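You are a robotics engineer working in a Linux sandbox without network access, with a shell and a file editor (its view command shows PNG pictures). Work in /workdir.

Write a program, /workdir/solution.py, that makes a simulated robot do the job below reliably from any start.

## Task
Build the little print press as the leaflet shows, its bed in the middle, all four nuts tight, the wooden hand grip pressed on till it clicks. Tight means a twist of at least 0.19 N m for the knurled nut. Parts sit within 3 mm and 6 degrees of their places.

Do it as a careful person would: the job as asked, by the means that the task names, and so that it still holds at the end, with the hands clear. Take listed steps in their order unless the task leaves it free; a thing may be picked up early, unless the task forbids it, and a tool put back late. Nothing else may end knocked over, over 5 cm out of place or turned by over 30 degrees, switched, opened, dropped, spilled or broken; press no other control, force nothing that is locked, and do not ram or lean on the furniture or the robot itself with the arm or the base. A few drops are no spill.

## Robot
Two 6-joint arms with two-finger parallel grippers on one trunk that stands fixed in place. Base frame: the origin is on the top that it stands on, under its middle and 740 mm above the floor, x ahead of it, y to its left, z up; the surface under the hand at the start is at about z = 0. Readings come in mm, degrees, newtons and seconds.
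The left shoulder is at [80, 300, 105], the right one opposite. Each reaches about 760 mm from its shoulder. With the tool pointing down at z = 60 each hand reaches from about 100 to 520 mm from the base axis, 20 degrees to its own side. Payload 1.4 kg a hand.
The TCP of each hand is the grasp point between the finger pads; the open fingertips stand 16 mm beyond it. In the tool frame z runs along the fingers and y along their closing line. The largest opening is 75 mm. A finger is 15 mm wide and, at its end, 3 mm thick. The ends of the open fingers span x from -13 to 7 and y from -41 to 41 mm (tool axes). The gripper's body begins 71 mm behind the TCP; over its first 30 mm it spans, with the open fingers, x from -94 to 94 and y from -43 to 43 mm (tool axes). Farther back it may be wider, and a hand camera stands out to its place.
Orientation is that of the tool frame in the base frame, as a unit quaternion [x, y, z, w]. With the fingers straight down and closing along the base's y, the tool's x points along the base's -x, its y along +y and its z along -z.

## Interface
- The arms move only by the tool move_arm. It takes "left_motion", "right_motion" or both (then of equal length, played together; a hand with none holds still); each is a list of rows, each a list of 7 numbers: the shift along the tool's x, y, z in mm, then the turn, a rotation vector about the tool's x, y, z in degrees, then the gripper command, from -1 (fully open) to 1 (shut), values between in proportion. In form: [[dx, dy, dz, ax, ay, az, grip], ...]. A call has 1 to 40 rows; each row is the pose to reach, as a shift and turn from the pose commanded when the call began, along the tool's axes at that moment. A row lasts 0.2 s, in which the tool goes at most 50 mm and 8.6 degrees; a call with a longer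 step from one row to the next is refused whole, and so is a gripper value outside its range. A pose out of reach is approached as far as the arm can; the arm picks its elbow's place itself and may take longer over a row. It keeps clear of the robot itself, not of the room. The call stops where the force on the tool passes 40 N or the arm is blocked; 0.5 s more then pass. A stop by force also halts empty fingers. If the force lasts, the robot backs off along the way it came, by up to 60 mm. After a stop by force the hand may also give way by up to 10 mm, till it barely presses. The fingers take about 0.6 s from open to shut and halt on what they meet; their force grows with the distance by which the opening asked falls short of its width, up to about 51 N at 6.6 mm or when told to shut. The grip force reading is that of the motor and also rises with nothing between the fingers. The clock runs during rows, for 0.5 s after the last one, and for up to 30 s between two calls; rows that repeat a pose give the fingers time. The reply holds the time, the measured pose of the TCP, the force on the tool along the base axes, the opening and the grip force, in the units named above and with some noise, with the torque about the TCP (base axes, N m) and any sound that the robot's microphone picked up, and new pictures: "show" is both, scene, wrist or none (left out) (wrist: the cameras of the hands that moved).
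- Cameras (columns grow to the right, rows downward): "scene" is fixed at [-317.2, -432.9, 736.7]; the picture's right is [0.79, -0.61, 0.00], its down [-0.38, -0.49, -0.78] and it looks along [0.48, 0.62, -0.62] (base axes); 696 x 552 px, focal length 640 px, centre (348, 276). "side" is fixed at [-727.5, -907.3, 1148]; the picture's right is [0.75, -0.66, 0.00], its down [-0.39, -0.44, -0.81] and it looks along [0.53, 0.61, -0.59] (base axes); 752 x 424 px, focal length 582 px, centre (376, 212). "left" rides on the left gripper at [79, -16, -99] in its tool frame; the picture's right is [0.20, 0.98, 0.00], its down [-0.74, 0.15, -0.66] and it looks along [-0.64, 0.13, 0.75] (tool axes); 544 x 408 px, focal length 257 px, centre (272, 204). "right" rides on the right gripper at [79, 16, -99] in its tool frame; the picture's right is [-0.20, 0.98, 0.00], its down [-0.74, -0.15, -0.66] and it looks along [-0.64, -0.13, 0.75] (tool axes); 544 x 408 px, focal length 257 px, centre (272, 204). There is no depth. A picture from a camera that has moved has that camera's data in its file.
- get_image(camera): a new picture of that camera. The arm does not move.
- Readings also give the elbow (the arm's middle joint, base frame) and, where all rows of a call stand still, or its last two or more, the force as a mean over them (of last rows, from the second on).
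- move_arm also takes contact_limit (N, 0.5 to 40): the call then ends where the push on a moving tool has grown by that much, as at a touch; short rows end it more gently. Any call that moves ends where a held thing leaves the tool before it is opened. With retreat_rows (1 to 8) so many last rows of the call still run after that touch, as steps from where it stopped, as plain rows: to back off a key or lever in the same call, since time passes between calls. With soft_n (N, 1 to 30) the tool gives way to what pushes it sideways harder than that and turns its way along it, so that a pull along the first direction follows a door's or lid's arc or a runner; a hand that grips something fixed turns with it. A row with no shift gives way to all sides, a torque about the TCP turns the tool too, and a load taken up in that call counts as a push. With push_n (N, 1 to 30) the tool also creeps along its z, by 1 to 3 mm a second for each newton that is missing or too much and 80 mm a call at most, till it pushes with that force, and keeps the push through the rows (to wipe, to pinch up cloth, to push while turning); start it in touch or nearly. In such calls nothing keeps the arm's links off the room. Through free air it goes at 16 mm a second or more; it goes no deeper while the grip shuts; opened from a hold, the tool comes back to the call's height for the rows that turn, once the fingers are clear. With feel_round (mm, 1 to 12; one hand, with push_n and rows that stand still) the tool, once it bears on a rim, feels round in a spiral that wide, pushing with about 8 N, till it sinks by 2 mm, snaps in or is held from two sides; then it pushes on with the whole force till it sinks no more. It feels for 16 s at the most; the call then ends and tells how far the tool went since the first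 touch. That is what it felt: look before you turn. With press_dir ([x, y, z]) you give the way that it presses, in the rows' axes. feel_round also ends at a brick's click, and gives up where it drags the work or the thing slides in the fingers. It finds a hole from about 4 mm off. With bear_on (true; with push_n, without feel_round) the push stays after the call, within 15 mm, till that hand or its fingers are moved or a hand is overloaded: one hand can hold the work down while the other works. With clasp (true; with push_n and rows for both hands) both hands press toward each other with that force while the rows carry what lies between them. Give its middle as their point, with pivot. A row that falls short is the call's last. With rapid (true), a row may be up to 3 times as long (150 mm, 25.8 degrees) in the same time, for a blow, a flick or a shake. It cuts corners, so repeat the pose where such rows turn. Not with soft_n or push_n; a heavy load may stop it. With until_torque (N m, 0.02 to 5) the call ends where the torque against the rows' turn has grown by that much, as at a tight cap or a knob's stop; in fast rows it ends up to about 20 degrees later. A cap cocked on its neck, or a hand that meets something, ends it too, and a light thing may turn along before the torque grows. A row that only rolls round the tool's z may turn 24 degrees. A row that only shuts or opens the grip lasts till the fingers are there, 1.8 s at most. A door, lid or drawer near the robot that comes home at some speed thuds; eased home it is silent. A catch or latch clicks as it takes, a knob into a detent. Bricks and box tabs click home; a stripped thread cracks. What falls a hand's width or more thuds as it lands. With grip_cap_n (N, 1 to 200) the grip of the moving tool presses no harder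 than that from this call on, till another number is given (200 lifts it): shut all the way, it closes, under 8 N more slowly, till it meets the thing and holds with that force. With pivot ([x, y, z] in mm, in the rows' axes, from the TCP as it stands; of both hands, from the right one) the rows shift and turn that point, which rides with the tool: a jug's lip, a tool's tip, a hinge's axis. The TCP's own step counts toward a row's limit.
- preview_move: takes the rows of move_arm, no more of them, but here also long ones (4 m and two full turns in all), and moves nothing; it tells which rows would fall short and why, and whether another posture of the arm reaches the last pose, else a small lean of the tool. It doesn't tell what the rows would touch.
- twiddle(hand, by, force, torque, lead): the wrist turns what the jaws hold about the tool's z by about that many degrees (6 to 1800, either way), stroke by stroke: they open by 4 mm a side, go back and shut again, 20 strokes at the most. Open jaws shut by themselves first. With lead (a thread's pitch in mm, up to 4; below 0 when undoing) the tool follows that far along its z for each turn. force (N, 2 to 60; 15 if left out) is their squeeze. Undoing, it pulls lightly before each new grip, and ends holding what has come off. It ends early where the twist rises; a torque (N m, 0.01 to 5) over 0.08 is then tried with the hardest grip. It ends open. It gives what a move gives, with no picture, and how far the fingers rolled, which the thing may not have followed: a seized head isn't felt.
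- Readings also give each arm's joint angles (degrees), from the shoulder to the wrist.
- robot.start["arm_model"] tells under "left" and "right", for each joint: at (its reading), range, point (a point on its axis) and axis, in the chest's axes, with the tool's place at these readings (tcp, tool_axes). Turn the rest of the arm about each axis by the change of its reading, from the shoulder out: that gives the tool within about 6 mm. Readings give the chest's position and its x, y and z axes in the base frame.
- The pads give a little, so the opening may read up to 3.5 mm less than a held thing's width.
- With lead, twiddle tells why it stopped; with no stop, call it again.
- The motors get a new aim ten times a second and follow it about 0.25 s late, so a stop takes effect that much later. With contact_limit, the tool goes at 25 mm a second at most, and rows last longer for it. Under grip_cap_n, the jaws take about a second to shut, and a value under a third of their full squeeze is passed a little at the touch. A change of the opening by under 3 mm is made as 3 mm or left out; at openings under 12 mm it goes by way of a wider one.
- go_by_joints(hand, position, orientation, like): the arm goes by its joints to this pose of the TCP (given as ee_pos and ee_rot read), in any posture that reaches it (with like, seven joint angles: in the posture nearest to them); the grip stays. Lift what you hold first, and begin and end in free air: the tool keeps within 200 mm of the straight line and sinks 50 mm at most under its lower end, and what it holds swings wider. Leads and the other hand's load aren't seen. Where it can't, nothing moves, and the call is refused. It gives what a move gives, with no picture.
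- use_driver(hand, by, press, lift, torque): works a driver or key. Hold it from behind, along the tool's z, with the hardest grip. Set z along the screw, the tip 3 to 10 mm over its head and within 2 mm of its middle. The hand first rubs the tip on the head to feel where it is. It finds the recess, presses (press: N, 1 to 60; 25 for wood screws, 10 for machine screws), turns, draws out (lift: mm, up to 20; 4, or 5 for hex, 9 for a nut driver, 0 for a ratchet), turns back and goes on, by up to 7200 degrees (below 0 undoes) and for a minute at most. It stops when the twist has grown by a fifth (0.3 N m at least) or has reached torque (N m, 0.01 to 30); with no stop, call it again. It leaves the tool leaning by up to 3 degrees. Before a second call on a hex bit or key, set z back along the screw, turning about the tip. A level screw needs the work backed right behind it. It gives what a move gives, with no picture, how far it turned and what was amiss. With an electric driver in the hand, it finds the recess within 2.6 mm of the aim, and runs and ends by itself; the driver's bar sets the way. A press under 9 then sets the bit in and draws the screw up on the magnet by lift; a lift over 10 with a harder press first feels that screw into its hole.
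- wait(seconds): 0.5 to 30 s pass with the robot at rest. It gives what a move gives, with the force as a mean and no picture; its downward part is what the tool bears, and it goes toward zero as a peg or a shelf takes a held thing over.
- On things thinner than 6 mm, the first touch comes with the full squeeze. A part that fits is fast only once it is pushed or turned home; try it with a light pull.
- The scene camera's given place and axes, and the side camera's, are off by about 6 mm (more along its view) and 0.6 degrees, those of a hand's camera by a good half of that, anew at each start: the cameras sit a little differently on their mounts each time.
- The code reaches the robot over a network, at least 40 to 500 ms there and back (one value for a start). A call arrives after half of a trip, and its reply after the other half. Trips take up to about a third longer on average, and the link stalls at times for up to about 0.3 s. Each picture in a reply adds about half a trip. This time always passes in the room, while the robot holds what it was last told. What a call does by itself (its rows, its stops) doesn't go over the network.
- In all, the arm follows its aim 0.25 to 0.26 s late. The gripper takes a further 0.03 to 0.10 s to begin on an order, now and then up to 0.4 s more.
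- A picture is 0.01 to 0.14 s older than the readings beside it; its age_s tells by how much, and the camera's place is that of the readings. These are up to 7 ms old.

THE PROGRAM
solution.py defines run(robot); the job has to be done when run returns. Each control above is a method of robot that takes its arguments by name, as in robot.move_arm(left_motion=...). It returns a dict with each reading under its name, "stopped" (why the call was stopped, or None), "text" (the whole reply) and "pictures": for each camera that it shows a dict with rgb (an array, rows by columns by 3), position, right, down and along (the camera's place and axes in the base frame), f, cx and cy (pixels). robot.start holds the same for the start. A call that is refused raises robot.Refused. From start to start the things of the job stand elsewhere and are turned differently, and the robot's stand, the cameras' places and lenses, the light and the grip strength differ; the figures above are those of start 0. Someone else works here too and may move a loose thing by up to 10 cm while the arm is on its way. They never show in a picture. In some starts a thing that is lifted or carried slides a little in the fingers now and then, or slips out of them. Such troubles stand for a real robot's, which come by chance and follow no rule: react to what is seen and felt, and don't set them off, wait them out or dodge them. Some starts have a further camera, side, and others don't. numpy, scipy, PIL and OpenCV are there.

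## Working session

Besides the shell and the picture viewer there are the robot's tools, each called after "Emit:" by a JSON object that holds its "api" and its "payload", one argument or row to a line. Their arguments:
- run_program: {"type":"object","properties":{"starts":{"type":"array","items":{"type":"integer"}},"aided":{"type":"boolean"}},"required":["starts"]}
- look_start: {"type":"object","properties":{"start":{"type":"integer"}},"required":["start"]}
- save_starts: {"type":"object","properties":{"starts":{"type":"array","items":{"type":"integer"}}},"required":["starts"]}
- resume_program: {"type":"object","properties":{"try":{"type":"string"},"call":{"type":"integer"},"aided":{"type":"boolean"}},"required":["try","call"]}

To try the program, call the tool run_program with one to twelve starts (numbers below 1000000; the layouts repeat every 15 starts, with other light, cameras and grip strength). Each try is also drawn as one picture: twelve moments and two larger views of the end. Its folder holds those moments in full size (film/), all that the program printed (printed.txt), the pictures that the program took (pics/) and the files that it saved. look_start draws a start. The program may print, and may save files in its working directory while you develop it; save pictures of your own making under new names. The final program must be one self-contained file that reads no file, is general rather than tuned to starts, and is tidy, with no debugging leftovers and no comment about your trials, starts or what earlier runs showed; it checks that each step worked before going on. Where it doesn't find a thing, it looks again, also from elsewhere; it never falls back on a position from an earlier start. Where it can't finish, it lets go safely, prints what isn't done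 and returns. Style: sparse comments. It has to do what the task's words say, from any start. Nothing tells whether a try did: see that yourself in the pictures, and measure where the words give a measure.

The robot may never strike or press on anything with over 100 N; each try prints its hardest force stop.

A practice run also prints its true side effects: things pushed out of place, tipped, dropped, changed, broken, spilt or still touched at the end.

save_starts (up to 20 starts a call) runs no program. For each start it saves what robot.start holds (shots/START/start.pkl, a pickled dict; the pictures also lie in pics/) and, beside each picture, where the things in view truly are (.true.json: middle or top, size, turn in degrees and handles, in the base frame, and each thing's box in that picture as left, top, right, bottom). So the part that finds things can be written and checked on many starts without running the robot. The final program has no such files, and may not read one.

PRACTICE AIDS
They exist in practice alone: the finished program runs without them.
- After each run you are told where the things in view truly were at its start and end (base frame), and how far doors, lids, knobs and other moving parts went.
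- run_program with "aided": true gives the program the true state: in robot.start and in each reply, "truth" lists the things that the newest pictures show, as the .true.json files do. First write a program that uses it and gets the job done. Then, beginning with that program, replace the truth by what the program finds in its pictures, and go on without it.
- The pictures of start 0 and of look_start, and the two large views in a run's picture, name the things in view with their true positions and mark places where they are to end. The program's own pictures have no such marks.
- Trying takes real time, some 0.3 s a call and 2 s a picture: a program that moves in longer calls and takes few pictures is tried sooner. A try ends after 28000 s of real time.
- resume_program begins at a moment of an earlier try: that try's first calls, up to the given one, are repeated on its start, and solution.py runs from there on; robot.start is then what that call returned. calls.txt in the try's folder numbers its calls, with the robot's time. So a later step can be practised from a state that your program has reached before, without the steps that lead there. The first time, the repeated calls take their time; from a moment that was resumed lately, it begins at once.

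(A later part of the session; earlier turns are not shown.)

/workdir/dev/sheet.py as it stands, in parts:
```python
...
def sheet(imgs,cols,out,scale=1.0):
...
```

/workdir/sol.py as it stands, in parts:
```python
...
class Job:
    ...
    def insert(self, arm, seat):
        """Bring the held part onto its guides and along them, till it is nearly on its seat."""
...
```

Emit:
{"api": "run_program", "payload": {
  "starts": [1024,1025,1026,1027,1028,1029,1030,1031,1032,1033,1034,1035]
}}

```text
start 1024: the program ran to its end; ended at 1537 s after 1094 calls; force stops 0; side effects: none; picture: runs/053_start1024/film.png
truly, at the start (base frame, mm): press base middle [300.0, 113.0, 55.0], turned -89.0 degrees; short bearing block middle [166.0, 216.0, 11.0], turned 22.0 degrees; short bearing block middle [406.0, 293.0, 11.0], turned 176.0 degrees; tall bearing block middle [82.0, 515.0, 19.0], turned 112.0 degrees; tall bearing block middle [205.0, 463.0, 19.0], turned 173.0 degrees; yoke middle [186.0, 361.0, 10.0], turned 66.0 degrees; yoke middle [445.0, 436.0, 10.0], turned -173.0 degrees; plain steel roller middle [225.0, -65.0, 22.0], turned 90.0 degrees; brass drive roller middle [285.0, -75.0, 22.0], turned 90.0 degrees; white guide roller middle [326.0, -79.0, 11.0], turned -50.0 degrees; white guide roller middle [366.0, -59.0, 11.0], turned 4.0 degrees; press bed middle [376.0, 458.0, 17.0], turned 1.0 degrees; lino block middle [243.0, 261.0, 4.0], turned 99.0 degrees; knurled nut middle [157.0, 81.0, 8.0], turned -75.0 degrees; knurled nut middle [500.0, -274.0, 8.0], turned -81.0 degrees; knurled nut middle [72.0, -50.0, 8.0], turned 65.0 degrees
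truly, at the end (base frame, mm): press base middle [300.0, 113.0, 55.0], turned -89.0 degrees; short bearing block middle [301.0, 61.0, 25.0], turned -89.0 degrees; short bearing block middle [299.0, 165.0, 25.0], turned 90.0 degrees; tall bearing block middle [301.0, 61.0, 55.0], turned 91.0 degrees; tall bearing block middle [300.0, 165.0, 55.0], turned 90.0 degrees; yoke middle [299.0, 165.0, 85.0], turned 90.0 degrees; yoke middle [300.0, 60.0, 85.0], turned 90.0 degrees; plain steel roller middle [300.0, 112.0, 31.0], turned 151.0 degrees; brass drive roller middle [300.0, 104.0, 70.0], turned 11.0 degrees; white guide roller middle [365.0, 114.0, 38.0], turned 1.0 degrees; white guide roller middle [235.0, 112.0, 38.0], turned 1.0 degrees; press bed middle [299.0, 113.0, 48.0], turned -89.0 degrees; lino block middle [299.0, 113.0, 53.0], turned 91.0 degrees; knurled nut middle [272.0, 164.0, 102.0], turned -136.0 degrees; knurled nut middle [273.0, 60.0, 102.0], turned -44.0 degrees; knurled nut middle [328.0, 165.0, 102.0], turned 100.0 degrees
The press is built.

start 1025: the program ran to its end; ended at 1935 s after 1206 calls; force stops 0; side effects: none; picture: runs/053_start1025/film.png
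truly, at the start (base frame, mm): press base middle [295.0, 100.0, 55.0], turned -90.0 degrees; short bearing block middle [385.0, -18.0, 11.0], turned 68.0 degrees; short bearing block middle [95.0, 426.0, 11.0], turned -103.0 degrees; tall bearing block middle [228.0, 282.0, 19.0], turned -84.0 degrees; tall bearing block middle [239.0, 397.0, 19.0], turned 98.0 degrees; yoke middle [275.0, 235.0, 10.0], turned -96.0 degrees; yoke middle [166.0, 526.0, 10.0], turned 59.0 degrees; plain steel roller middle [225.0, -115.0, 22.0], turned 90.0 degrees; brass drive roller middle [285.0, -125.0, 22.0], turned 90.0 degrees; white guide roller middle [323.0, -110.0, 11.0], turned 96.0 degrees; white guide roller middle [363.0, -112.0, 11.0], turned -175.0 degrees; press bed middle [370.0, 410.0, 17.0], turned 0.0 degrees; lino block middle [359.0, 262.0, 4.0], turned 176.0 degrees; knurled nut middle [321.0, -261.0, 8.0], turned 162.0 degrees; knurled nut middle [474.0, -99.0, 8.0], turned -21.0 degrees; knurled nut middle [179.0, -348.0, 8.0], turned -96.0 degrees
truly, at the end (base frame, mm): press base middle [295.0, 100.0, 55.0], turned -90.0 degrees; short bearing block middle [295.0, 153.0, 25.0], turned 90.0 degrees; short bearing block middle [296.0, 48.0, 25.0], turned 90.0 degrees; tall bearing block middle [295.0, 48.0, 55.0], turned -90.0 degrees; tall bearing block middle [296.0, 152.0, 55.0], turned 90.0 degrees; yoke middle [295.0, 47.0, 85.0], turned -90.0 degrees; yoke middle [295.0, 152.0, 85.0], turned -91.0 degrees; plain steel roller middle [295.0, 100.0, 31.0], turned 104.0 degrees; brass drive roller middle [295.0, 92.0, 70.0], turned 6.0 degrees; white guide roller middle [230.0, 101.0, 38.0], turned 0.0 degrees; white guide roller middle [360.0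, 100.0, 38.0], turned 180.0 degrees; press bed middle [296.0, 101.0, 48.0], turned -90.0 degrees; lino block middle [296.0, 101.0, 53.0], turned -90.0 degrees; knurled nut middle [267.0, 48.0, 102.0], turned 101.0 degrees; knurled nut middle [323.0, 48.0, 102.0], turned -67.0 degrees; knurled nut middle [267.0, 152.0, 102.0], turned -79.0 degrees
Trouble: the short bearing block has slipped.
Trouble: the short bearing block has slipped.
Trouble: the tall bearing block has slipped.
Trouble: the nut is not where it was.
The press is built.

start 1026: the program ran to its end; ended at 1828 s after 1184 calls; force stops 0; side effects: none; picture: runs/053_start1026/film.png
truly, at the start (base frame, mm): press base middle [201.0, 27.0, 55.0], turned -111.0 degrees; short bearing block middle [141.0, -127.0, 11.0], turned 76.0 degrees; short bearing block middle [233.0, 372.0, 11.0], turned -22.0 degrees; tall bearing block middle [154.0, 366.0, 19.0], turned 142.0 degrees; tall bearing block middle [249.0, 224.0, 19.0], turned -63.0 degrees; yoke middle [381.0, 139.0, 10.0], turned -120.0 degrees; yoke middle [79.0, 445.0, 10.0], turned -119.0 degrees; plain steel roller middle [225.0, -215.0, 22.0], turned 90.0 degrees; brass drive roller middle [285.0, -225.0, 22.0], turned 90.0 degrees; white guide roller middle [340.0, -215.0, 21.0], turned 90.0 degrees; white guide roller middle [374.0, -235.0, 11.0], turned 169.0 degrees; press bed middle [365.0, 305.0, 17.0], turned 0.0 degrees; lino block middle [385.0, -75.0, 4.0], turned 3.0 degrees; knurled nut middle [442.0, -84.0, 8.0], turned 164.0 degrees; knurled nut middle [383.0, -440.0, 8.0], turned -120.0 degrees; knurled nut middle [308.0, -330.0, 8.0], turned 79.0 degrees
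truly, at the end (base frame, mm): press base middle [201.0, 27.0, 55.0], turned -111.0 degrees; short bearing block middle [181.0, -21.0, 25.0], turned 69.0 degrees; short bearing block middle [220.0, 76.0, 25.0], turned -111.0 degrees; tall bearing block middle [181.0, -22.0, 55.0], turned -112.0 degrees; tall bearing block middle [220.0, 76.0, 55.0], turned -111.0 degrees; yoke middle [220.0, 75.0, 85.0], turned -111.0 degrees; yoke middle [181.0, -21.0, 85.0], turned -112.0 degrees; plain steel roller middle [201.0, 28.0, 31.0], turned 157.0 degrees; brass drive roller middle [204.0, 35.0, 70.0], turned 160.0 degrees; white guide roller middle [140.0, 51.0, 38.0], turned -21.0 degrees; white guide roller middle [261.0, 4.0, 38.0], turned -21.0 degrees; press bed middle [200.0, 28.0, 48.0], turned -112.0 degrees; lino block middle [201.0, 27.0, 53.0], turned 68.0 degrees; knurled nut middle [246.0, 65.0, 102.0], turned -162.0 degrees; knurled nut middle [193.0, 86.0, 102.0], turned -98.0 degrees; knurled nut middle [156.0, -11.0, 102.0], turned 55.0 degrees
Trouble: the yoke is not where it was.
The press is built.

start 1027: the program ran to its end; ended at 1687 s after 1141 calls; force stops 0; side effects: none; picture: runs/053_start1027/film.png
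truly, at the start (base frame, mm): press base middle [218.0, -70.0, 55.0], turned -88.0 degrees; short bearing block middle [267.0, 74.0, 11.0], turned 130.0 degrees; short bearing block middle [94.0, 89.0, 11.0], turned -80.0 degrees; tall bearing block middle [485.0, 192.0, 19.0], turned 31.0 degrees; tall bearing block middle [186.0, 137.0, 19.0], turned 152.0 degrees; yoke middle [223.0, 235.0, 10.0], turned 142.0 degrees; yoke middle [221.0, 350.0, 10.0], turned 39.0 degrees; plain steel roller middle [225.0, -315.0, 22.0], turned 90.0 degrees; brass drive roller middle [285.0, -325.0, 22.0], turned 90.0 degrees; white guide roller middle [325.0, -299.0, 11.0], turned -91.0 degrees; white guide roller middle [371.0, -328.0, 11.0], turned 145.0 degrees; press bed middle [370.0, 210.0, 17.0], turned 0.0 degrees; lino block middle [377.0, -2.0, 4.0], turned -100.0 degrees; knurled nut middle [481.0, -364.0, 8.0], turned 103.0 degrees; knurled nut middle [548.0, -423.0, 8.0], turned 43.0 degrees; knurled nut middle [440.0, -429.0, 8.0], turned 21.0 degrees
truly, at the end (base frame, mm): press base middle [218.0, -70.0, 55.0], turned -88.0 degrees; short bearing block middle [220.0, -122.0, 25.0], turned 92.0 degrees; short bearing block middle [216.0, -18.0, 25.0], turned -88.0 degrees; tall bearing block middle [216.0, -18.0, 55.0], turned 91.0 degrees; tall bearing block middle [220.0, -122.0, 55.0], turned 92.0 degrees; yoke middle [217.0, -17.0, 85.0], turned 92.0 degrees; yoke middle [220.0, -122.0, 85.0], turned 92.0 degrees; plain steel roller middle [218.0, -71.0, 31.0], turned 94.0 degrees; brass drive roller middle [217.0, -61.0, 70.0], turned 92.0 degrees; white guide roller middle [153.0, -71.0, 38.0], turned -137.0 degrees; white guide roller middle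 [283.0, -67.0, 38.0], turned 129.0 degrees; press bed middle [219.0, -70.0, 48.0], turned 92.0 degrees; lino block middle [219.0, -70.0, 53.0], turned -88.0 degrees; knurled nut middle [192.0, -123.0, 102.0], turned 105.0 degrees; knurled nut middle [244.0, -17.0, 102.0], turned 122.0 degrees; knurled nut middle [188.0, -19.0, 102.0], turned 172.0 degrees
Trouble: no way to take the white guide roller to its place.
Trouble: the lino block is not where it was.
The press is built.

start 1028: the program ran to its end; ended at 1666 s after 1080 calls; force stops 0; side effects: none; picture: runs/053_start1028/film.png
truly, at the start (base frame, mm): press base middle [288.0, -18.0, 55.0], turned -91.0 degrees; short bearing block middle [389.0, 142.0, 11.0], turned -110.0 degrees; short bearing block middle [432.0, -27.0, 11.0], turned 158.0 degrees; tall bearing block middle [266.0, 195.0, 19.0], turned -134.0 degrees; tall bearing block middle [175.0, 435.0, 19.0], turned 19.0 degrees; yoke middle [231.0, 284.0, 10.0], turned 68.0 degrees; yoke middle [380.0, 446.0, 10.0], turned -98.0 degrees; plain steel roller middle [225.0, -215.0, 22.0], turned 90.0 degrees; brass drive roller middle [285.0, -225.0, 22.0], turned 90.0 degrees; white guide roller middle [360.0, -200.0, 11.0], turned 10.0 degrees; white guide roller middle [390.0, -215.0, 21.0], turned 90.0 degrees; press bed middle [370.0, 310.0, 17.0], turned 0.0 degrees; lino block middle [247.0, 91.0, 4.0], turned -87.0 degrees; knurled nut middle [412.0, -102.0, 8.0], turned 157.0 degrees; knurled nut middle [444.0, -275.0, 8.0], turned 138.0 degrees; knurled nut middle [148.0, -348.0, 8.0], turned -171.0 degrees
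truly, at the end (base frame, mm): press base middle [288.0, -18.0, 55.0], turned -91.0 degrees; short bearing block middle [289.0, 34.0, 25.0], turned -91.0 degrees; short bearing block middle [287.0, -71.0, 25.0], turned 89.0 degrees; tall bearing block middle [289.0, 34.0, 55.0], turned -91.0 degrees; tall bearing block middle [287.0, -71.0, 55.0], turned -91.0 degrees; yoke middle [287.0, -70.0, 85.0], turned -91.0 degrees; yoke middle [289.0, 34.0, 85.0], turned -92.0 degrees; plain steel roller middle [288.0, -18.0, 31.0], turned -95.0 degrees; brass drive roller middle [288.0, -27.0, 70.0], turned 0.0 degrees; white guide roller middle [353.0, -20.0, 38.0], turned 179.0 degrees; white guide roller middle [223.0, -16.0, 39.0], turned 179.0 degrees; press bed middle [287.0, -19.0, 48.0], turned -91.0 degrees; lino block middle [287.0, -19.0, 53.0], turned -90.0 degrees; knurled nut middle [259.0, -70.0, 102.0], turned 113.0 degrees; knurled nut middle [261.0, 34.0, 102.0], turned 93.0 degrees; knurled nut middle [317.0, 33.0, 102.0], turned 43.0 degrees
Trouble: the hand grip cannot be made out in the hand.
The press is built.

start 1029: the program ran to its end; ended at 2123 s after 1174 calls; force stops 0; side effects: none; picture: runs/053_start1029/film.png
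truly, at the start (base frame, mm): press base middle [305.0, 26.0, 55.0], turned 54.0 degrees; short bearing block middle [60.0, 125.0, 11.0], turned -13.0 degrees; short bearing block middle [467.0, 450.0, 11.0], turned -105.0 degrees; tall bearing block middle [276.0, 359.0, 19.0], turned -57.0 degrees; tall bearing block middle [186.0, 377.0, 19.0], turned 23.0 degrees; yoke middle [99.0, -60.0, 10.0], turned 151.0 degrees; yoke middle [258.0, 288.0, 10.0], turned 94.0 degrees; plain steel roller middle [225.0, -215.0, 22.0], turned 90.0 degrees; brass drive roller middle [285.0, -225.0, 22.0], turned 90.0 degrees; white guide roller middle [352.0, -225.0, 11.0], turned 29.0 degrees; white guide roller middle [390.0, -215.0, 21.0], turned 90.0 degrees; press bed middle [370.0, 310.0, 17.0], turned 0.0 degrees; lino block middle [127.0, 144.0, 4.0], turned 21.0 degrees; knurled nut middle [456.0, -234.0, 8.0], turned -122.0 degrees; knurled nut middle [460.0, -98.0, 8.0], turned -153.0 degrees; knurled nut middle [160.0, -432.0, 8.0], turned -122.0 degrees
truly, at the end (base frame, mm): press base middle [305.0, 26.0, 55.0], turned 54.0 degrees; short bearing block middle [336.0, 68.0, 25.0], turned 54.0 degrees; short bearing block middle [275.0, -17.0, 25.0], turned -126.0 degrees; tall bearing block middle [335.0, 68.0, 55.0], turned -126.0 degrees; tall bearing block middle [275.0, -17.0, 55.0], turned -126.0 degrees; yoke middle [336.0, 68.0, 85.0], turned -126.0 degrees; yoke middle [274.0, -17.0, 85.0], turned 54.0 degrees; plain steel roller middle [305.0, 25.0, 31.0], turned 105.0 degrees; brass drive roller middle [300.0, 18.0, 70.0], turned 131.0 degrees; white guide roller middle [358.0, -11.0, 38.0], turned -36.0 degrees; white guide roller middle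 [253.0, 64.0, 38.0], turned 144.0 degrees; press bed middle [304.0, 27.0, 48.0], turned -126.0 degrees; lino block middle [304.0, 26.0, 53.0], turned 54.0 degrees; knurled nut middle [252.0, 0.0, 102.0], turned -169.0 degrees; knurled nut middle [298.0, -33.0, 102.0], turned -136.0 degrees; knurled nut middle [313.0, 84.0, 102.0], turned -116.0 degrees
Trouble: the short bearing block has slipped.
The press is built.

start 1030: the program ran to its end; ended at 1660 s after 1194 calls; force stops 0; side effects: none; picture: runs/053_start1030/film.png
truly, at the start (base frame, mm): press base middle [304.0, -207.0, 55.0], turned -85.0 degrees; short bearing block middle [138.0, -132.0, 11.0], turned -29.0 degrees; short bearing block middle [463.0, -271.0, 11.0], turned -15.0 degrees; tall bearing block middle [345.0, -42.0, 19.0], turned -44.0 degrees; tall bearing block middle [237.0, 280.0, 19.0], turned 83.0 degrees; yoke middle [176.0, 137.0, 10.0], turned 140.0 degrees; yoke middle [439.0, -66.0, 10.0], turned 143.0 degrees; plain steel roller middle [225.0, -415.0, 22.0], turned 90.0 degrees; brass drive roller middle [285.0, -425.0, 22.0], turned 90.0 degrees; white guide roller middle [360.0, -424.0, 11.0], turned -8.0 degrees; white guide roller middle [390.0, -415.0, 21.0], turned 90.0 degrees; press bed middle [370.0, 110.0, 17.0], turned 0.0 degrees; lino block middle [198.0, -41.0, 4.0], turned -2.0 degrees; knurled nut middle [494.0, -575.0, 8.0], turned 0.0 degrees; knurled nut middle [342.0, -529.0, 8.0], turned 5.0 degrees; knurled nut middle [133.0, -645.0, 8.0], turned 85.0 degrees
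truly, at the end (base frame, mm): press base middle [304.0, -207.0, 55.0], turned -85.0 degrees; short bearing block middle [309.0, -260.0, 25.0], turned -85.0 degrees; short bearing block middle [300.0, -155.0, 25.0], turned -85.0 degrees; tall bearing block middle [300.0, -155.0, 55.0], turned -86.0 degrees; tall bearing block middle [308.0, -259.0, 55.0], turned 94.0 degrees; yoke middle [300.0, -155.0, 85.0], turned 94.0 degrees; yoke middle [309.0, -259.0, 85.0], turned 95.0 degrees; plain steel roller middle [305.0, -207.0, 31.0], turned -136.0 degrees; brass drive roller middle [304.0, -199.0, 70.0], turned -138.0 degrees; white guide roller middle [369.0, -202.0, 38.0], turned 5.0 degrees; white guide roller middle [239.0, -214.0, 39.0], turned 5.0 degrees; press bed middle [304.0, -208.0, 48.0], turned -85.0 degrees; lino block middle [304.0, -208.0, 53.0], turned -85.0 degrees; knurled nut middle [328.0, -153.0, 102.0], turned 61.0 degrees; knurled nut middle [281.0, -261.0, 102.0], turned -66.0 degrees; knurled nut middle [337.0, -257.0, 102.0], turned 51.0 degrees
Trouble: the white guide roller is not where it was.
Trouble: no way to take the lino block to its place.
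The press is built.

start 1031: the program ran to its end; ended at 1511 s after 992 calls; force stops 0; side effects: none; picture: runs/053_start1031/film.png
truly, at the start (base frame, mm): press base middle [287.0, 86.0, 55.0], turned 93.0 degrees; short bearing block middle [81.0, 112.0, 11.0], turned 121.0 degrees; short bearing block middle [154.0, 248.0, 11.0], turned 0.0 degrees; tall bearing block middle [292.0, 581.0, 19.0], turned -21.0 degrees; tall bearing block middle [205.0, 448.0, 19.0], turned 26.0 degrees; yoke middle [208.0, 218.0, 10.0], turned -34.0 degrees; yoke middle [119.0, 453.0, 10.0], turned -130.0 degrees; plain steel roller middle [175.0, -115.0, 22.0], turned 90.0 degrees; brass drive roller middle [235.0, -125.0, 22.0], turned 90.0 degrees; white guide roller middle [272.0, -124.0, 11.0], turned -5.0 degrees; white guide roller middle [308.0, -136.0, 11.0], turned 141.0 degrees; press bed middle [320.0, 410.0, 17.0], turned 0.0 degrees; lino block middle [313.0, 237.0, 4.0], turned -17.0 degrees; knurled nut middle [93.0, -134.0, 8.0], turned -50.0 degrees; knurled nut middle [433.0, -242.0, 8.0], turned -113.0 degrees; knurled nut middle [405.0, -155.0, 8.0], turned -163.0 degrees
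truly, at the end (base frame, mm): press base middle [287.0, 87.0, 55.0], turned 92.0 degrees; short bearing block middle [285.0, 139.0, 25.0], turned -88.0 degrees; short bearing block middle [290.0, 34.0, 25.0], turned -87.0 degrees; tall bearing block middle [285.0, 139.0, 55.0], turned -88.0 degrees; tall bearing block middle [290.0, 34.0, 55.0], turned -88.0 degrees; yoke middle [289.0, 34.0, 85.0], turned -88.0 degrees; yoke middle [284.0, 139.0, 85.0], turned 92.0 degrees; plain steel roller middle [287.0, 86.0, 31.0], turned 91.0 degrees; brass drive roller middle [288.0, 78.0, 70.0], turned 174.0 degrees; white guide roller middle [222.0, 84.0, 38.0], turned 2.0 degrees; white guide roller middle [351.0, 89.0, 39.0], turned 2.0 degrees; press bed middle [286.0, 87.0, 48.0], turned -87.0 degrees; lino block middle [286.0, 87.0, 53.0], turned 93.0 degrees; knurled nut middle [257.0, 137.0, 102.0], turned -68.0 degrees; knurled nut middle [313.0, 140.0, 102.0], turned -91.0 degrees; knurled nut middle [261.0, 33.0, 102.0], turned -105.0 degrees
The press is built.

start 1032: the program ran to its end; ended at 1602 s after 1056 calls; force stops 0; side effects: none; picture: runs/053_start1032/film.png
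truly, at the start (base frame, mm): press base middle [238.0, -9.0, 55.0], turned 124.0 degrees; short bearing block middle [236.0, 141.0, 11.0], turned 110.0 degrees; short bearing block middle [125.0, 158.0, 11.0], turned 16.0 degrees; tall bearing block middle [313.0, 218.0, 19.0], turned 179.0 degrees; tall bearing block middle [262.0, 369.0, 19.0], turned 161.0 degrees; yoke middle [151.0, 314.0, 10.0], turned 172.0 degrees; yoke middle [373.0, 449.0, 10.0], turned 104.0 degrees; plain steel roller middle [225.0, -215.0, 22.0], turned 90.0 degrees; brass drive roller middle [285.0, -225.0, 22.0], turned 90.0 degrees; white guide roller middle [353.0, -230.0, 11.0], turned 95.0 degrees; white guide roller middle [390.0, -215.0, 21.0], turned 90.0 degrees; press bed middle [369.0, 303.0, 17.0], turned 1.0 degrees; lino block middle [503.0, 319.0, 4.0], turned -167.0 degrees; knurled nut middle [456.0, -375.0, 8.0], turned 145.0 degrees; knurled nut middle [307.0, -347.0, 8.0], turned 32.0 degrees; knurled nut middle [152.0, -347.0, 8.0], turned -71.0 degrees
truly, at the end (base frame, mm): press base middle [238.0, -9.0, 55.0], turned 124.0 degrees; short bearing block middle [209.0, 34.0, 25.0], turned -56.0 degrees; short bearing block middle [267.0, -53.0, 25.0], turned -56.0 degrees; tall bearing block middle [208.0, 34.0, 55.0], turned -56.0 degrees; tall bearing block middle [267.0, -53.0, 55.0], turned 124.0 degrees; yoke middle [267.0, -53.0, 85.0], turned 124.0 degrees; yoke middle [208.0, 34.0, 85.0], turned -57.0 degrees; plain steel roller middle [238.0, -8.0, 31.0], turned -122.0 degrees; brass drive roller middle [242.0, -16.0, 70.0], turned 36.0 degrees; white guide roller middle [291.0, 28.0, 39.0], turned 34.0 degrees; white guide roller middle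 [184.0, -45.0, 38.0], turned 34.0 degrees; press bed middle [237.0, -10.0, 48.0], turned -56.0 degrees; lino block middle [236.0, -10.0, 53.0], turned 124.0 degrees; knurled nut middle [186.0, 18.0, 102.0], turned -120.0 degrees; knurled nut middle [244.0, -68.0, 102.0], turned 66.0 degrees; knurled nut middle [290.0, -37.0, 102.0], turned 142.0 degrees
The press is built.

start 1033: the program ran to its end; ended at 1643 s after 1068 calls; force stops 0; side effects: none; picture: runs/053_start1033/film.png
truly, at the start (base frame, mm): press base middle [339.0, 238.0, 55.0], turned -178.0 degrees; short bearing block middle [191.0, 533.0, 11.0], turned -95.0 degrees; short bearing block middle [170.0, 465.0, 11.0], turned -129.0 degrees; tall bearing block middle [288.0, 667.0, 19.0], turned 152.0 degrees; tall bearing block middle [251.0, 433.0, 19.0], turned 145.0 degrees; yoke middle [536.0, 490.0, 10.0], turned -136.0 degrees; yoke middle [291.0, 526.0, 10.0], turned 151.0 degrees; plain steel roller middle [225.0, -15.0, 22.0], turned 90.0 degrees; brass drive roller middle [285.0, -25.0, 22.0], turned 90.0 degrees; white guide roller middle [340.0, -15.0, 21.0], turned 90.0 degrees; white guide roller middle [404.0, 5.0, 11.0], turned -100.0 degrees; press bed middle [370.0, 516.0, 17.0], turned -3.0 degrees; lino block middle [155.0, 245.0, 4.0], turned -3.0 degrees; knurled nut middle [522.0, -204.0, 8.0], turned -59.0 degrees; knurled nut middle [315.0, -155.0, 8.0], turned 3.0 degrees; knurled nut middle [385.0, -134.0, 8.0], turned -58.0 degrees
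truly, at the end (base frame, mm): press base middle [339.0, 238.0, 55.0], turned -178.0 degrees; short bearing block middle [391.0, 240.0, 25.0], turned -178.0 degrees; short bearing block middle [286.0, 236.0, 25.0], turned 2.0 degrees; tall bearing block middle [391.0, 239.0, 55.0], turned 2.0 degrees; tall bearing block middle [286.0, 236.0, 55.0], turned 2.0 degrees; yoke middle [391.0, 239.0, 85.0], turned -178.0 degrees; yoke middle [286.0, 236.0, 85.0], turned 1.0 degrees; plain steel roller middle [340.0, 238.0, 31.0], turned -173.0 degrees; brass drive roller middle [330.0, 237.0, 70.0], turned -87.0 degrees; white guide roller middle [337.0, 303.0, 38.0], turned 129.0 degrees; white guide roller middle [341.0, 173.0, 38.0], turned 157.0 degrees; press bed middle [339.0, 238.0, 48.0], turned -178.0 degrees; lino block middle [339.0, 238.0, 53.0], turned -178.0 degrees; knurled nut middle [287.0, 208.0, 102.0], turned -29.0 degrees; knurled nut middle [391.0, 212.0, 102.0], turned 33.0 degrees; knurled nut middle [286.0, 264.0, 102.0], turned -30.0 degrees
The press is built.

start 1034: the program ran to its end; ended at 1859 s after 1300 calls; force stops 0; side effects: none; picture: runs/053_start1034/film.png
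truly, at the start (base frame, mm): press base middle [358.0, -203.0, 55.0], turned 171.0 degrees; short bearing block middle [180.0, -258.0, 11.0], turned 77.0 degrees; short bearing block middle [133.0, 3.0, 11.0], turned -4.0 degrees; tall bearing block middle [263.0, 78.0, 19.0], turned 36.0 degrees; tall bearing block middle [66.0, 94.0, 19.0], turned -50.0 degrees; yoke middle [420.0, -47.0, 10.0], turned 0.0 degrees; yoke middle [204.0, 11.0, 10.0], turned -173.0 degrees; plain steel roller middle [225.0, -415.0, 22.0], turned 90.0 degrees; brass drive roller middle [285.0, -425.0, 22.0], turned 90.0 degrees; white guide roller middle [323.0, -400.0, 11.0], turned -69.0 degrees; white guide roller middle [366.0, -435.0, 11.0], turned -25.0 degrees; press bed middle [371.0, 116.0, 17.0], turned 6.0 degrees; lino block middle [111.0, -178.0, 4.0], turned 48.0 degrees; knurled nut middle [369.0, -550.0, 8.0], turned 107.0 degrees; knurled nut middle [81.0, -599.0, 8.0], turned 105.0 degrees; knurled nut middle [313.0, -665.0, 8.0], turned -143.0 degrees
truly, at the end (base frame, mm): press base middle [357.0, -203.0, 55.0], turned 171.0 degrees; short bearing block middle [409.0, -212.0, 25.0], turned 171.0 degrees; short bearing block middle [306.0, -195.0, 25.0], turned -10.0 degrees; tall bearing block middle [306.0, -195.0, 55.0], turned -10.0 degrees; tall bearing block middle [409.0, -212.0, 55.0], turned -10.0 degrees; yoke middle [409.0, -211.0, 85.0], turned -10.0 degrees; yoke middle [306.0, -195.0, 85.0], turned 171.0 degrees; plain steel roller middle [358.0, -204.0, 31.0], turned -157.0 degrees; brass drive roller middle [349.0, -202.0, 70.0], turned 81.0 degrees; white guide roller middle [346.0, -268.0, 38.0], turned 81.0 degrees; white guide roller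 middle [368.0, -139.0, 38.0], turned -99.0 degrees; press bed middle [358.0, -202.0, 48.0], turned -10.0 degrees; lino block middle [358.0, -203.0, 53.0], turned -10.0 degrees; knurled nut middle [311.0, -167.0, 102.0], turned 167.0 degrees; knurled nut middle [413.0, -184.0, 102.0], turned 65.0 degrees; knurled nut middle [302.0, -223.0, 102.0], turned -139.0 degrees
Trouble: the tall bearing block has slipped.
Trouble: the yoke has slipped.
The press is built.

start 1035: the program ran to its end; ended at 2154 s after 1158 calls; force stops 0; side effects: none; picture: runs/053_start1035/film.png
truly, at the start (base frame, mm): press base middle [228.0, 177.0, 55.0], turned -38.0 degrees; short bearing block middle [472.0, 516.0, 11.0], turned -27.0 degrees; short bearing block middle [438.0, 357.0, 11.0], turned 109.0 degrees; tall bearing block middle [223.0, 540.0, 19.0], turned 27.0 degrees; tall bearing block middle [268.0, 354.0, 19.0], turned 97.0 degrees; yoke middle [313.0, 669.0, 10.0], turned -159.0 degrees; yoke middle [255.0, 443.0, 10.0], turned -19.0 degrees; plain steel roller middle [225.0, -15.0, 22.0], turned 90.0 degrees; brass drive roller middle [285.0, -25.0, 22.0], turned 90.0 degrees; white guide roller middle [358.0, 1.0, 11.0], turned 54.0 degrees; white guide roller middle [390.0, -15.0, 21.0], turned 90.0 degrees; press bed middle [370.0, 510.0, 17.0], turned 0.0 degrees; lino block middle [106.0, 473.0, 4.0], turned -6.0 degrees; knurled nut middle [600.0, -161.0, 8.0], turned -23.0 degrees; knurled nut middle [143.0, -82.0, 8.0], turned 162.0 degrees; knurled nut middle [461.0, -111.0, 8.0], turned -164.0 degrees
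truly, at the end (base frame, mm): press base middle [228.0, 177.0, 55.0], turned -38.0 degrees; short bearing block middle [187.0, 209.0, 25.0], turned 143.0 degrees; short bearing block middle [270.0, 145.0, 25.0], turned -38.0 degrees; tall bearing block middle [187.0, 209.0, 55.0], turned 142.0 degrees; tall bearing block middle [269.0, 145.0, 55.0], turned -38.0 degrees; yoke middle [187.0, 209.0, 85.0], turned -38.0 degrees; yoke middle [270.0, 145.0, 85.0], turned 142.0 degrees; plain steel roller middle [229.0, 178.0, 31.0], turned -33.0 degrees; brass drive roller middle [235.0, 172.0, 70.0], turned 45.0 degrees; white guide roller middle [268.0, 229.0, 38.0], turned 148.0 degrees; white guide roller middle [188.0, 126.0, 38.0], turned 150.0 degrees; press bed middle [228.0, 177.0, 48.0], turned 142.0 degrees; lino block middle [229.0, 177.0, 53.0], turned 142.0 degrees; knurled nut middle [204.0, 231.0, 102.0], turned 31.0 degrees; knurled nut middle [286.0, 168.0, 102.0], turned 35.0 degrees; knurled nut middle [170.0, 187.0, 102.0], turned -111.0 degrees
The press is built.
```

```bash
cd /workdir && cat dev/ends.py dev/sheet.py && python dev/ends.py 053 0.8 && ls runs/053_start1024 runs/053_start1024/film
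```

```text
import sys,cv2,glob; sys.path.insert(0,'/workdir/dev')
from sheet import sheet
ims=[]
for run in sorted(glob.glob(f'/workdir/runs/{sys.argv[1]}*')):
    fs=sorted(glob.glob(run+'/film/*.png')); a,b=cv2.imread(fs[0]),cv2.imread(fs[-1])
    cols=(a.max((0,2))>0).nonzero()[0]
    im=cv2.hconcat([a[:,cols[0]:cols[-1]],b[:,cols[0]:cols[-1]]]); cv2.putText(im,run.split('start')[-1],(5,30),0,1,(0,255,0),2); ims.append(cv2.resize(im,(1008,400)))
sheet(ims,2,'/workdir/v/a.png',float(sys.argv[2]) if len(sys.argv)>2 else .8)
import cv2,numpy as np,sys
def sheet(imgs,cols,out,scale=1.0):
    h=max(i.shape[0] for i in imgs); w=max(i.shape[1] for i in imgs)
    rows=(len(imgs)+cols-1)//cols
    S=np.zeros((rows*h,cols*w,3),np.uint8)
    for k,i in enumerate(imgs):
        r,c=divmod(k,cols); S[r*h:r*h+i.shape[0],c*w:c*w+i.shape[1]]=i
    if scale!=1: S=cv2.resize(S,None,fx=scale,fy=scale,interpolation=cv2.INTER_AREA if scale<1 else cv2.INTER_CUBIC)
    cv2.imwrite(out,S)
runs/053_start1024:
calls.txt
film
film.png
pics
printed.txt
solution.py

runs/053_start1024/film:
00_0s.png
01_55s.png
02_103s.png
03_149s.png
04_239s.png
05_369s.png
06_567s.png
07_735s.png
08_905s.png
09_1057s.png
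10_1302s.png
11_1537s.png
```

View /workdir/v/a.png

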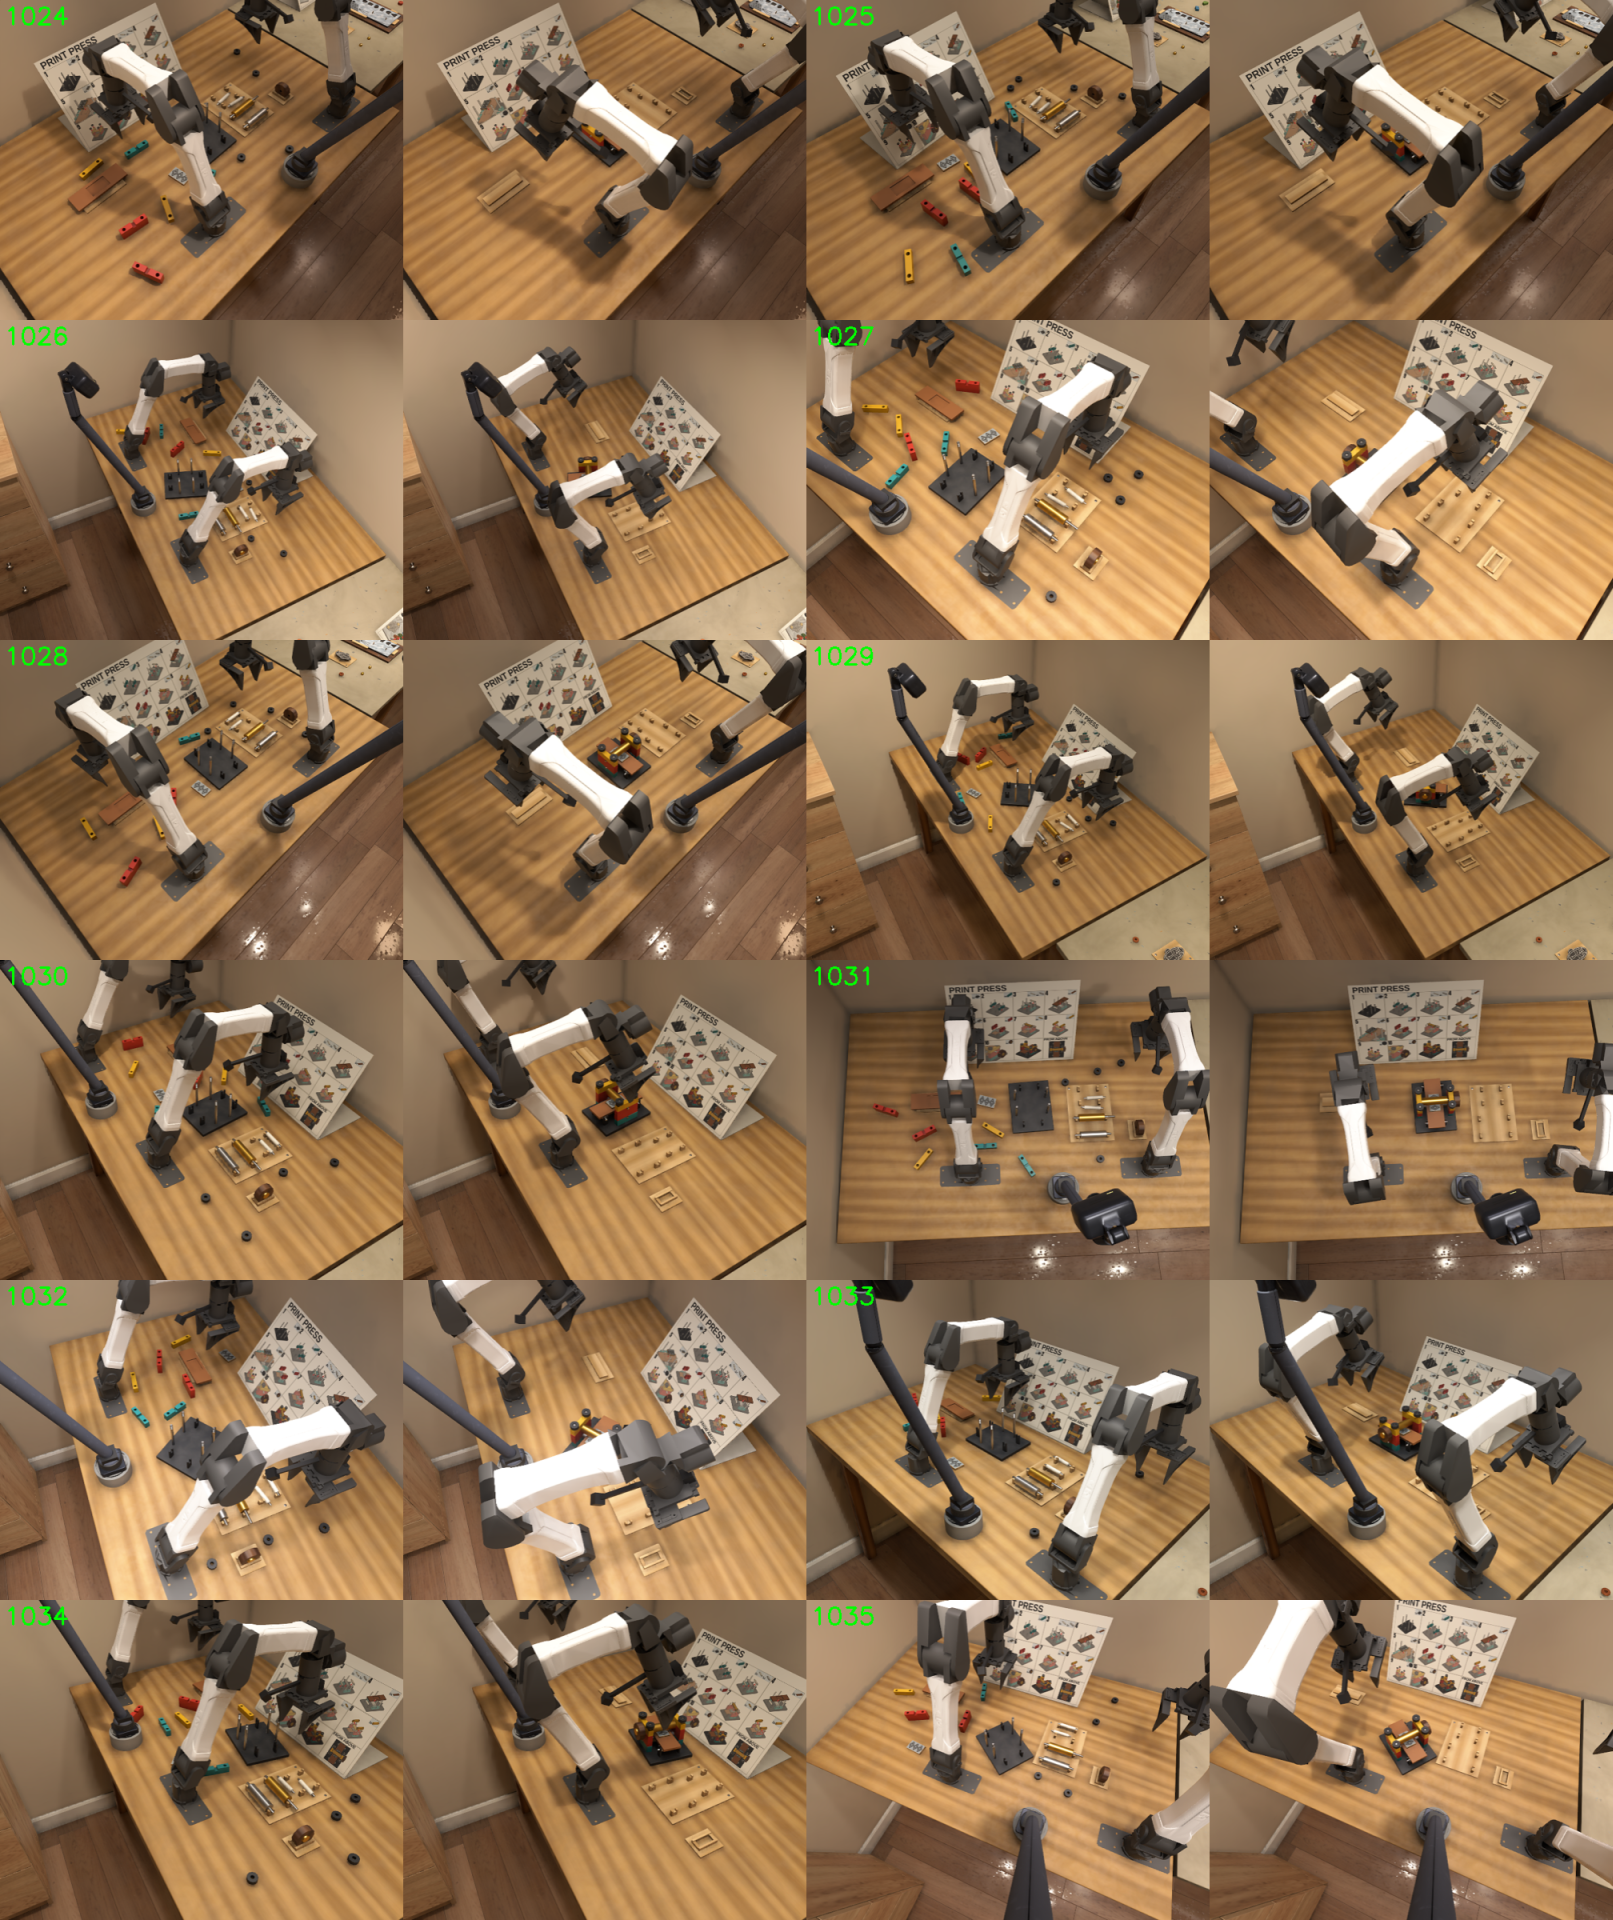

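```bash
cd /workdir && python - <<'E'
import sys,glob,cv2
sys.path.insert(0,'dev')
from sheet import sheet
ims=[]
for run in sorted(glob.glob('runs/053*')):
    fs=sorted([f for f in glob.glob(run+'/pics/*.png') if 'left' in f or 'right' in f], key=lambda f:int(f.split('/')[-1].split('_')[0]))
    for f in fs[-2:]:
        im=cv2.imread(f); cv2.putText(im,run[-4:]+' '+f.split('/')[-1][:-4],(5,25),0,.7,(0,255,0),2); ims.append(im)
sheet(ims,4,'v/b.png',.85)
E
for r in runs/053*; do echo $r click: $(grep -ci click $r/calls.txt) twiddle: $(grep -c twiddle $r/calls.txt); done; grep -i "twiddle" runs/053_start1024/calls.txt | cut -c1-260 | head -20; tail -3 runs/053_start1024/calls.txt | cut -c1-260
```

```text
runs/053_start1024 click: 0 twiddle: 0
runs/053_start1025 click: 0 twiddle: 0
runs/053_start1026 click: 0 twiddle: 0
runs/053_start1027 click: 0 twiddle: 0
runs/053_start1028 click: 0 twiddle: 0
runs/053_start1029 click: 0 twiddle: 0
runs/053_start1030 click: 0 twiddle: 0
runs/053_start1031 click: 0 twiddle: 0
runs/053_start1032 click: 0 twiddle: 0
runs/053_start1033 click: 0 twiddle: 0
runs/053_start1034 click: 0 twiddle: 0
runs/053_start1035 click: 0 twiddle: 0
1092 1529.4 s get_image
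1093 1530.7 s preview_move
1094 1537.3 s move_arm
```

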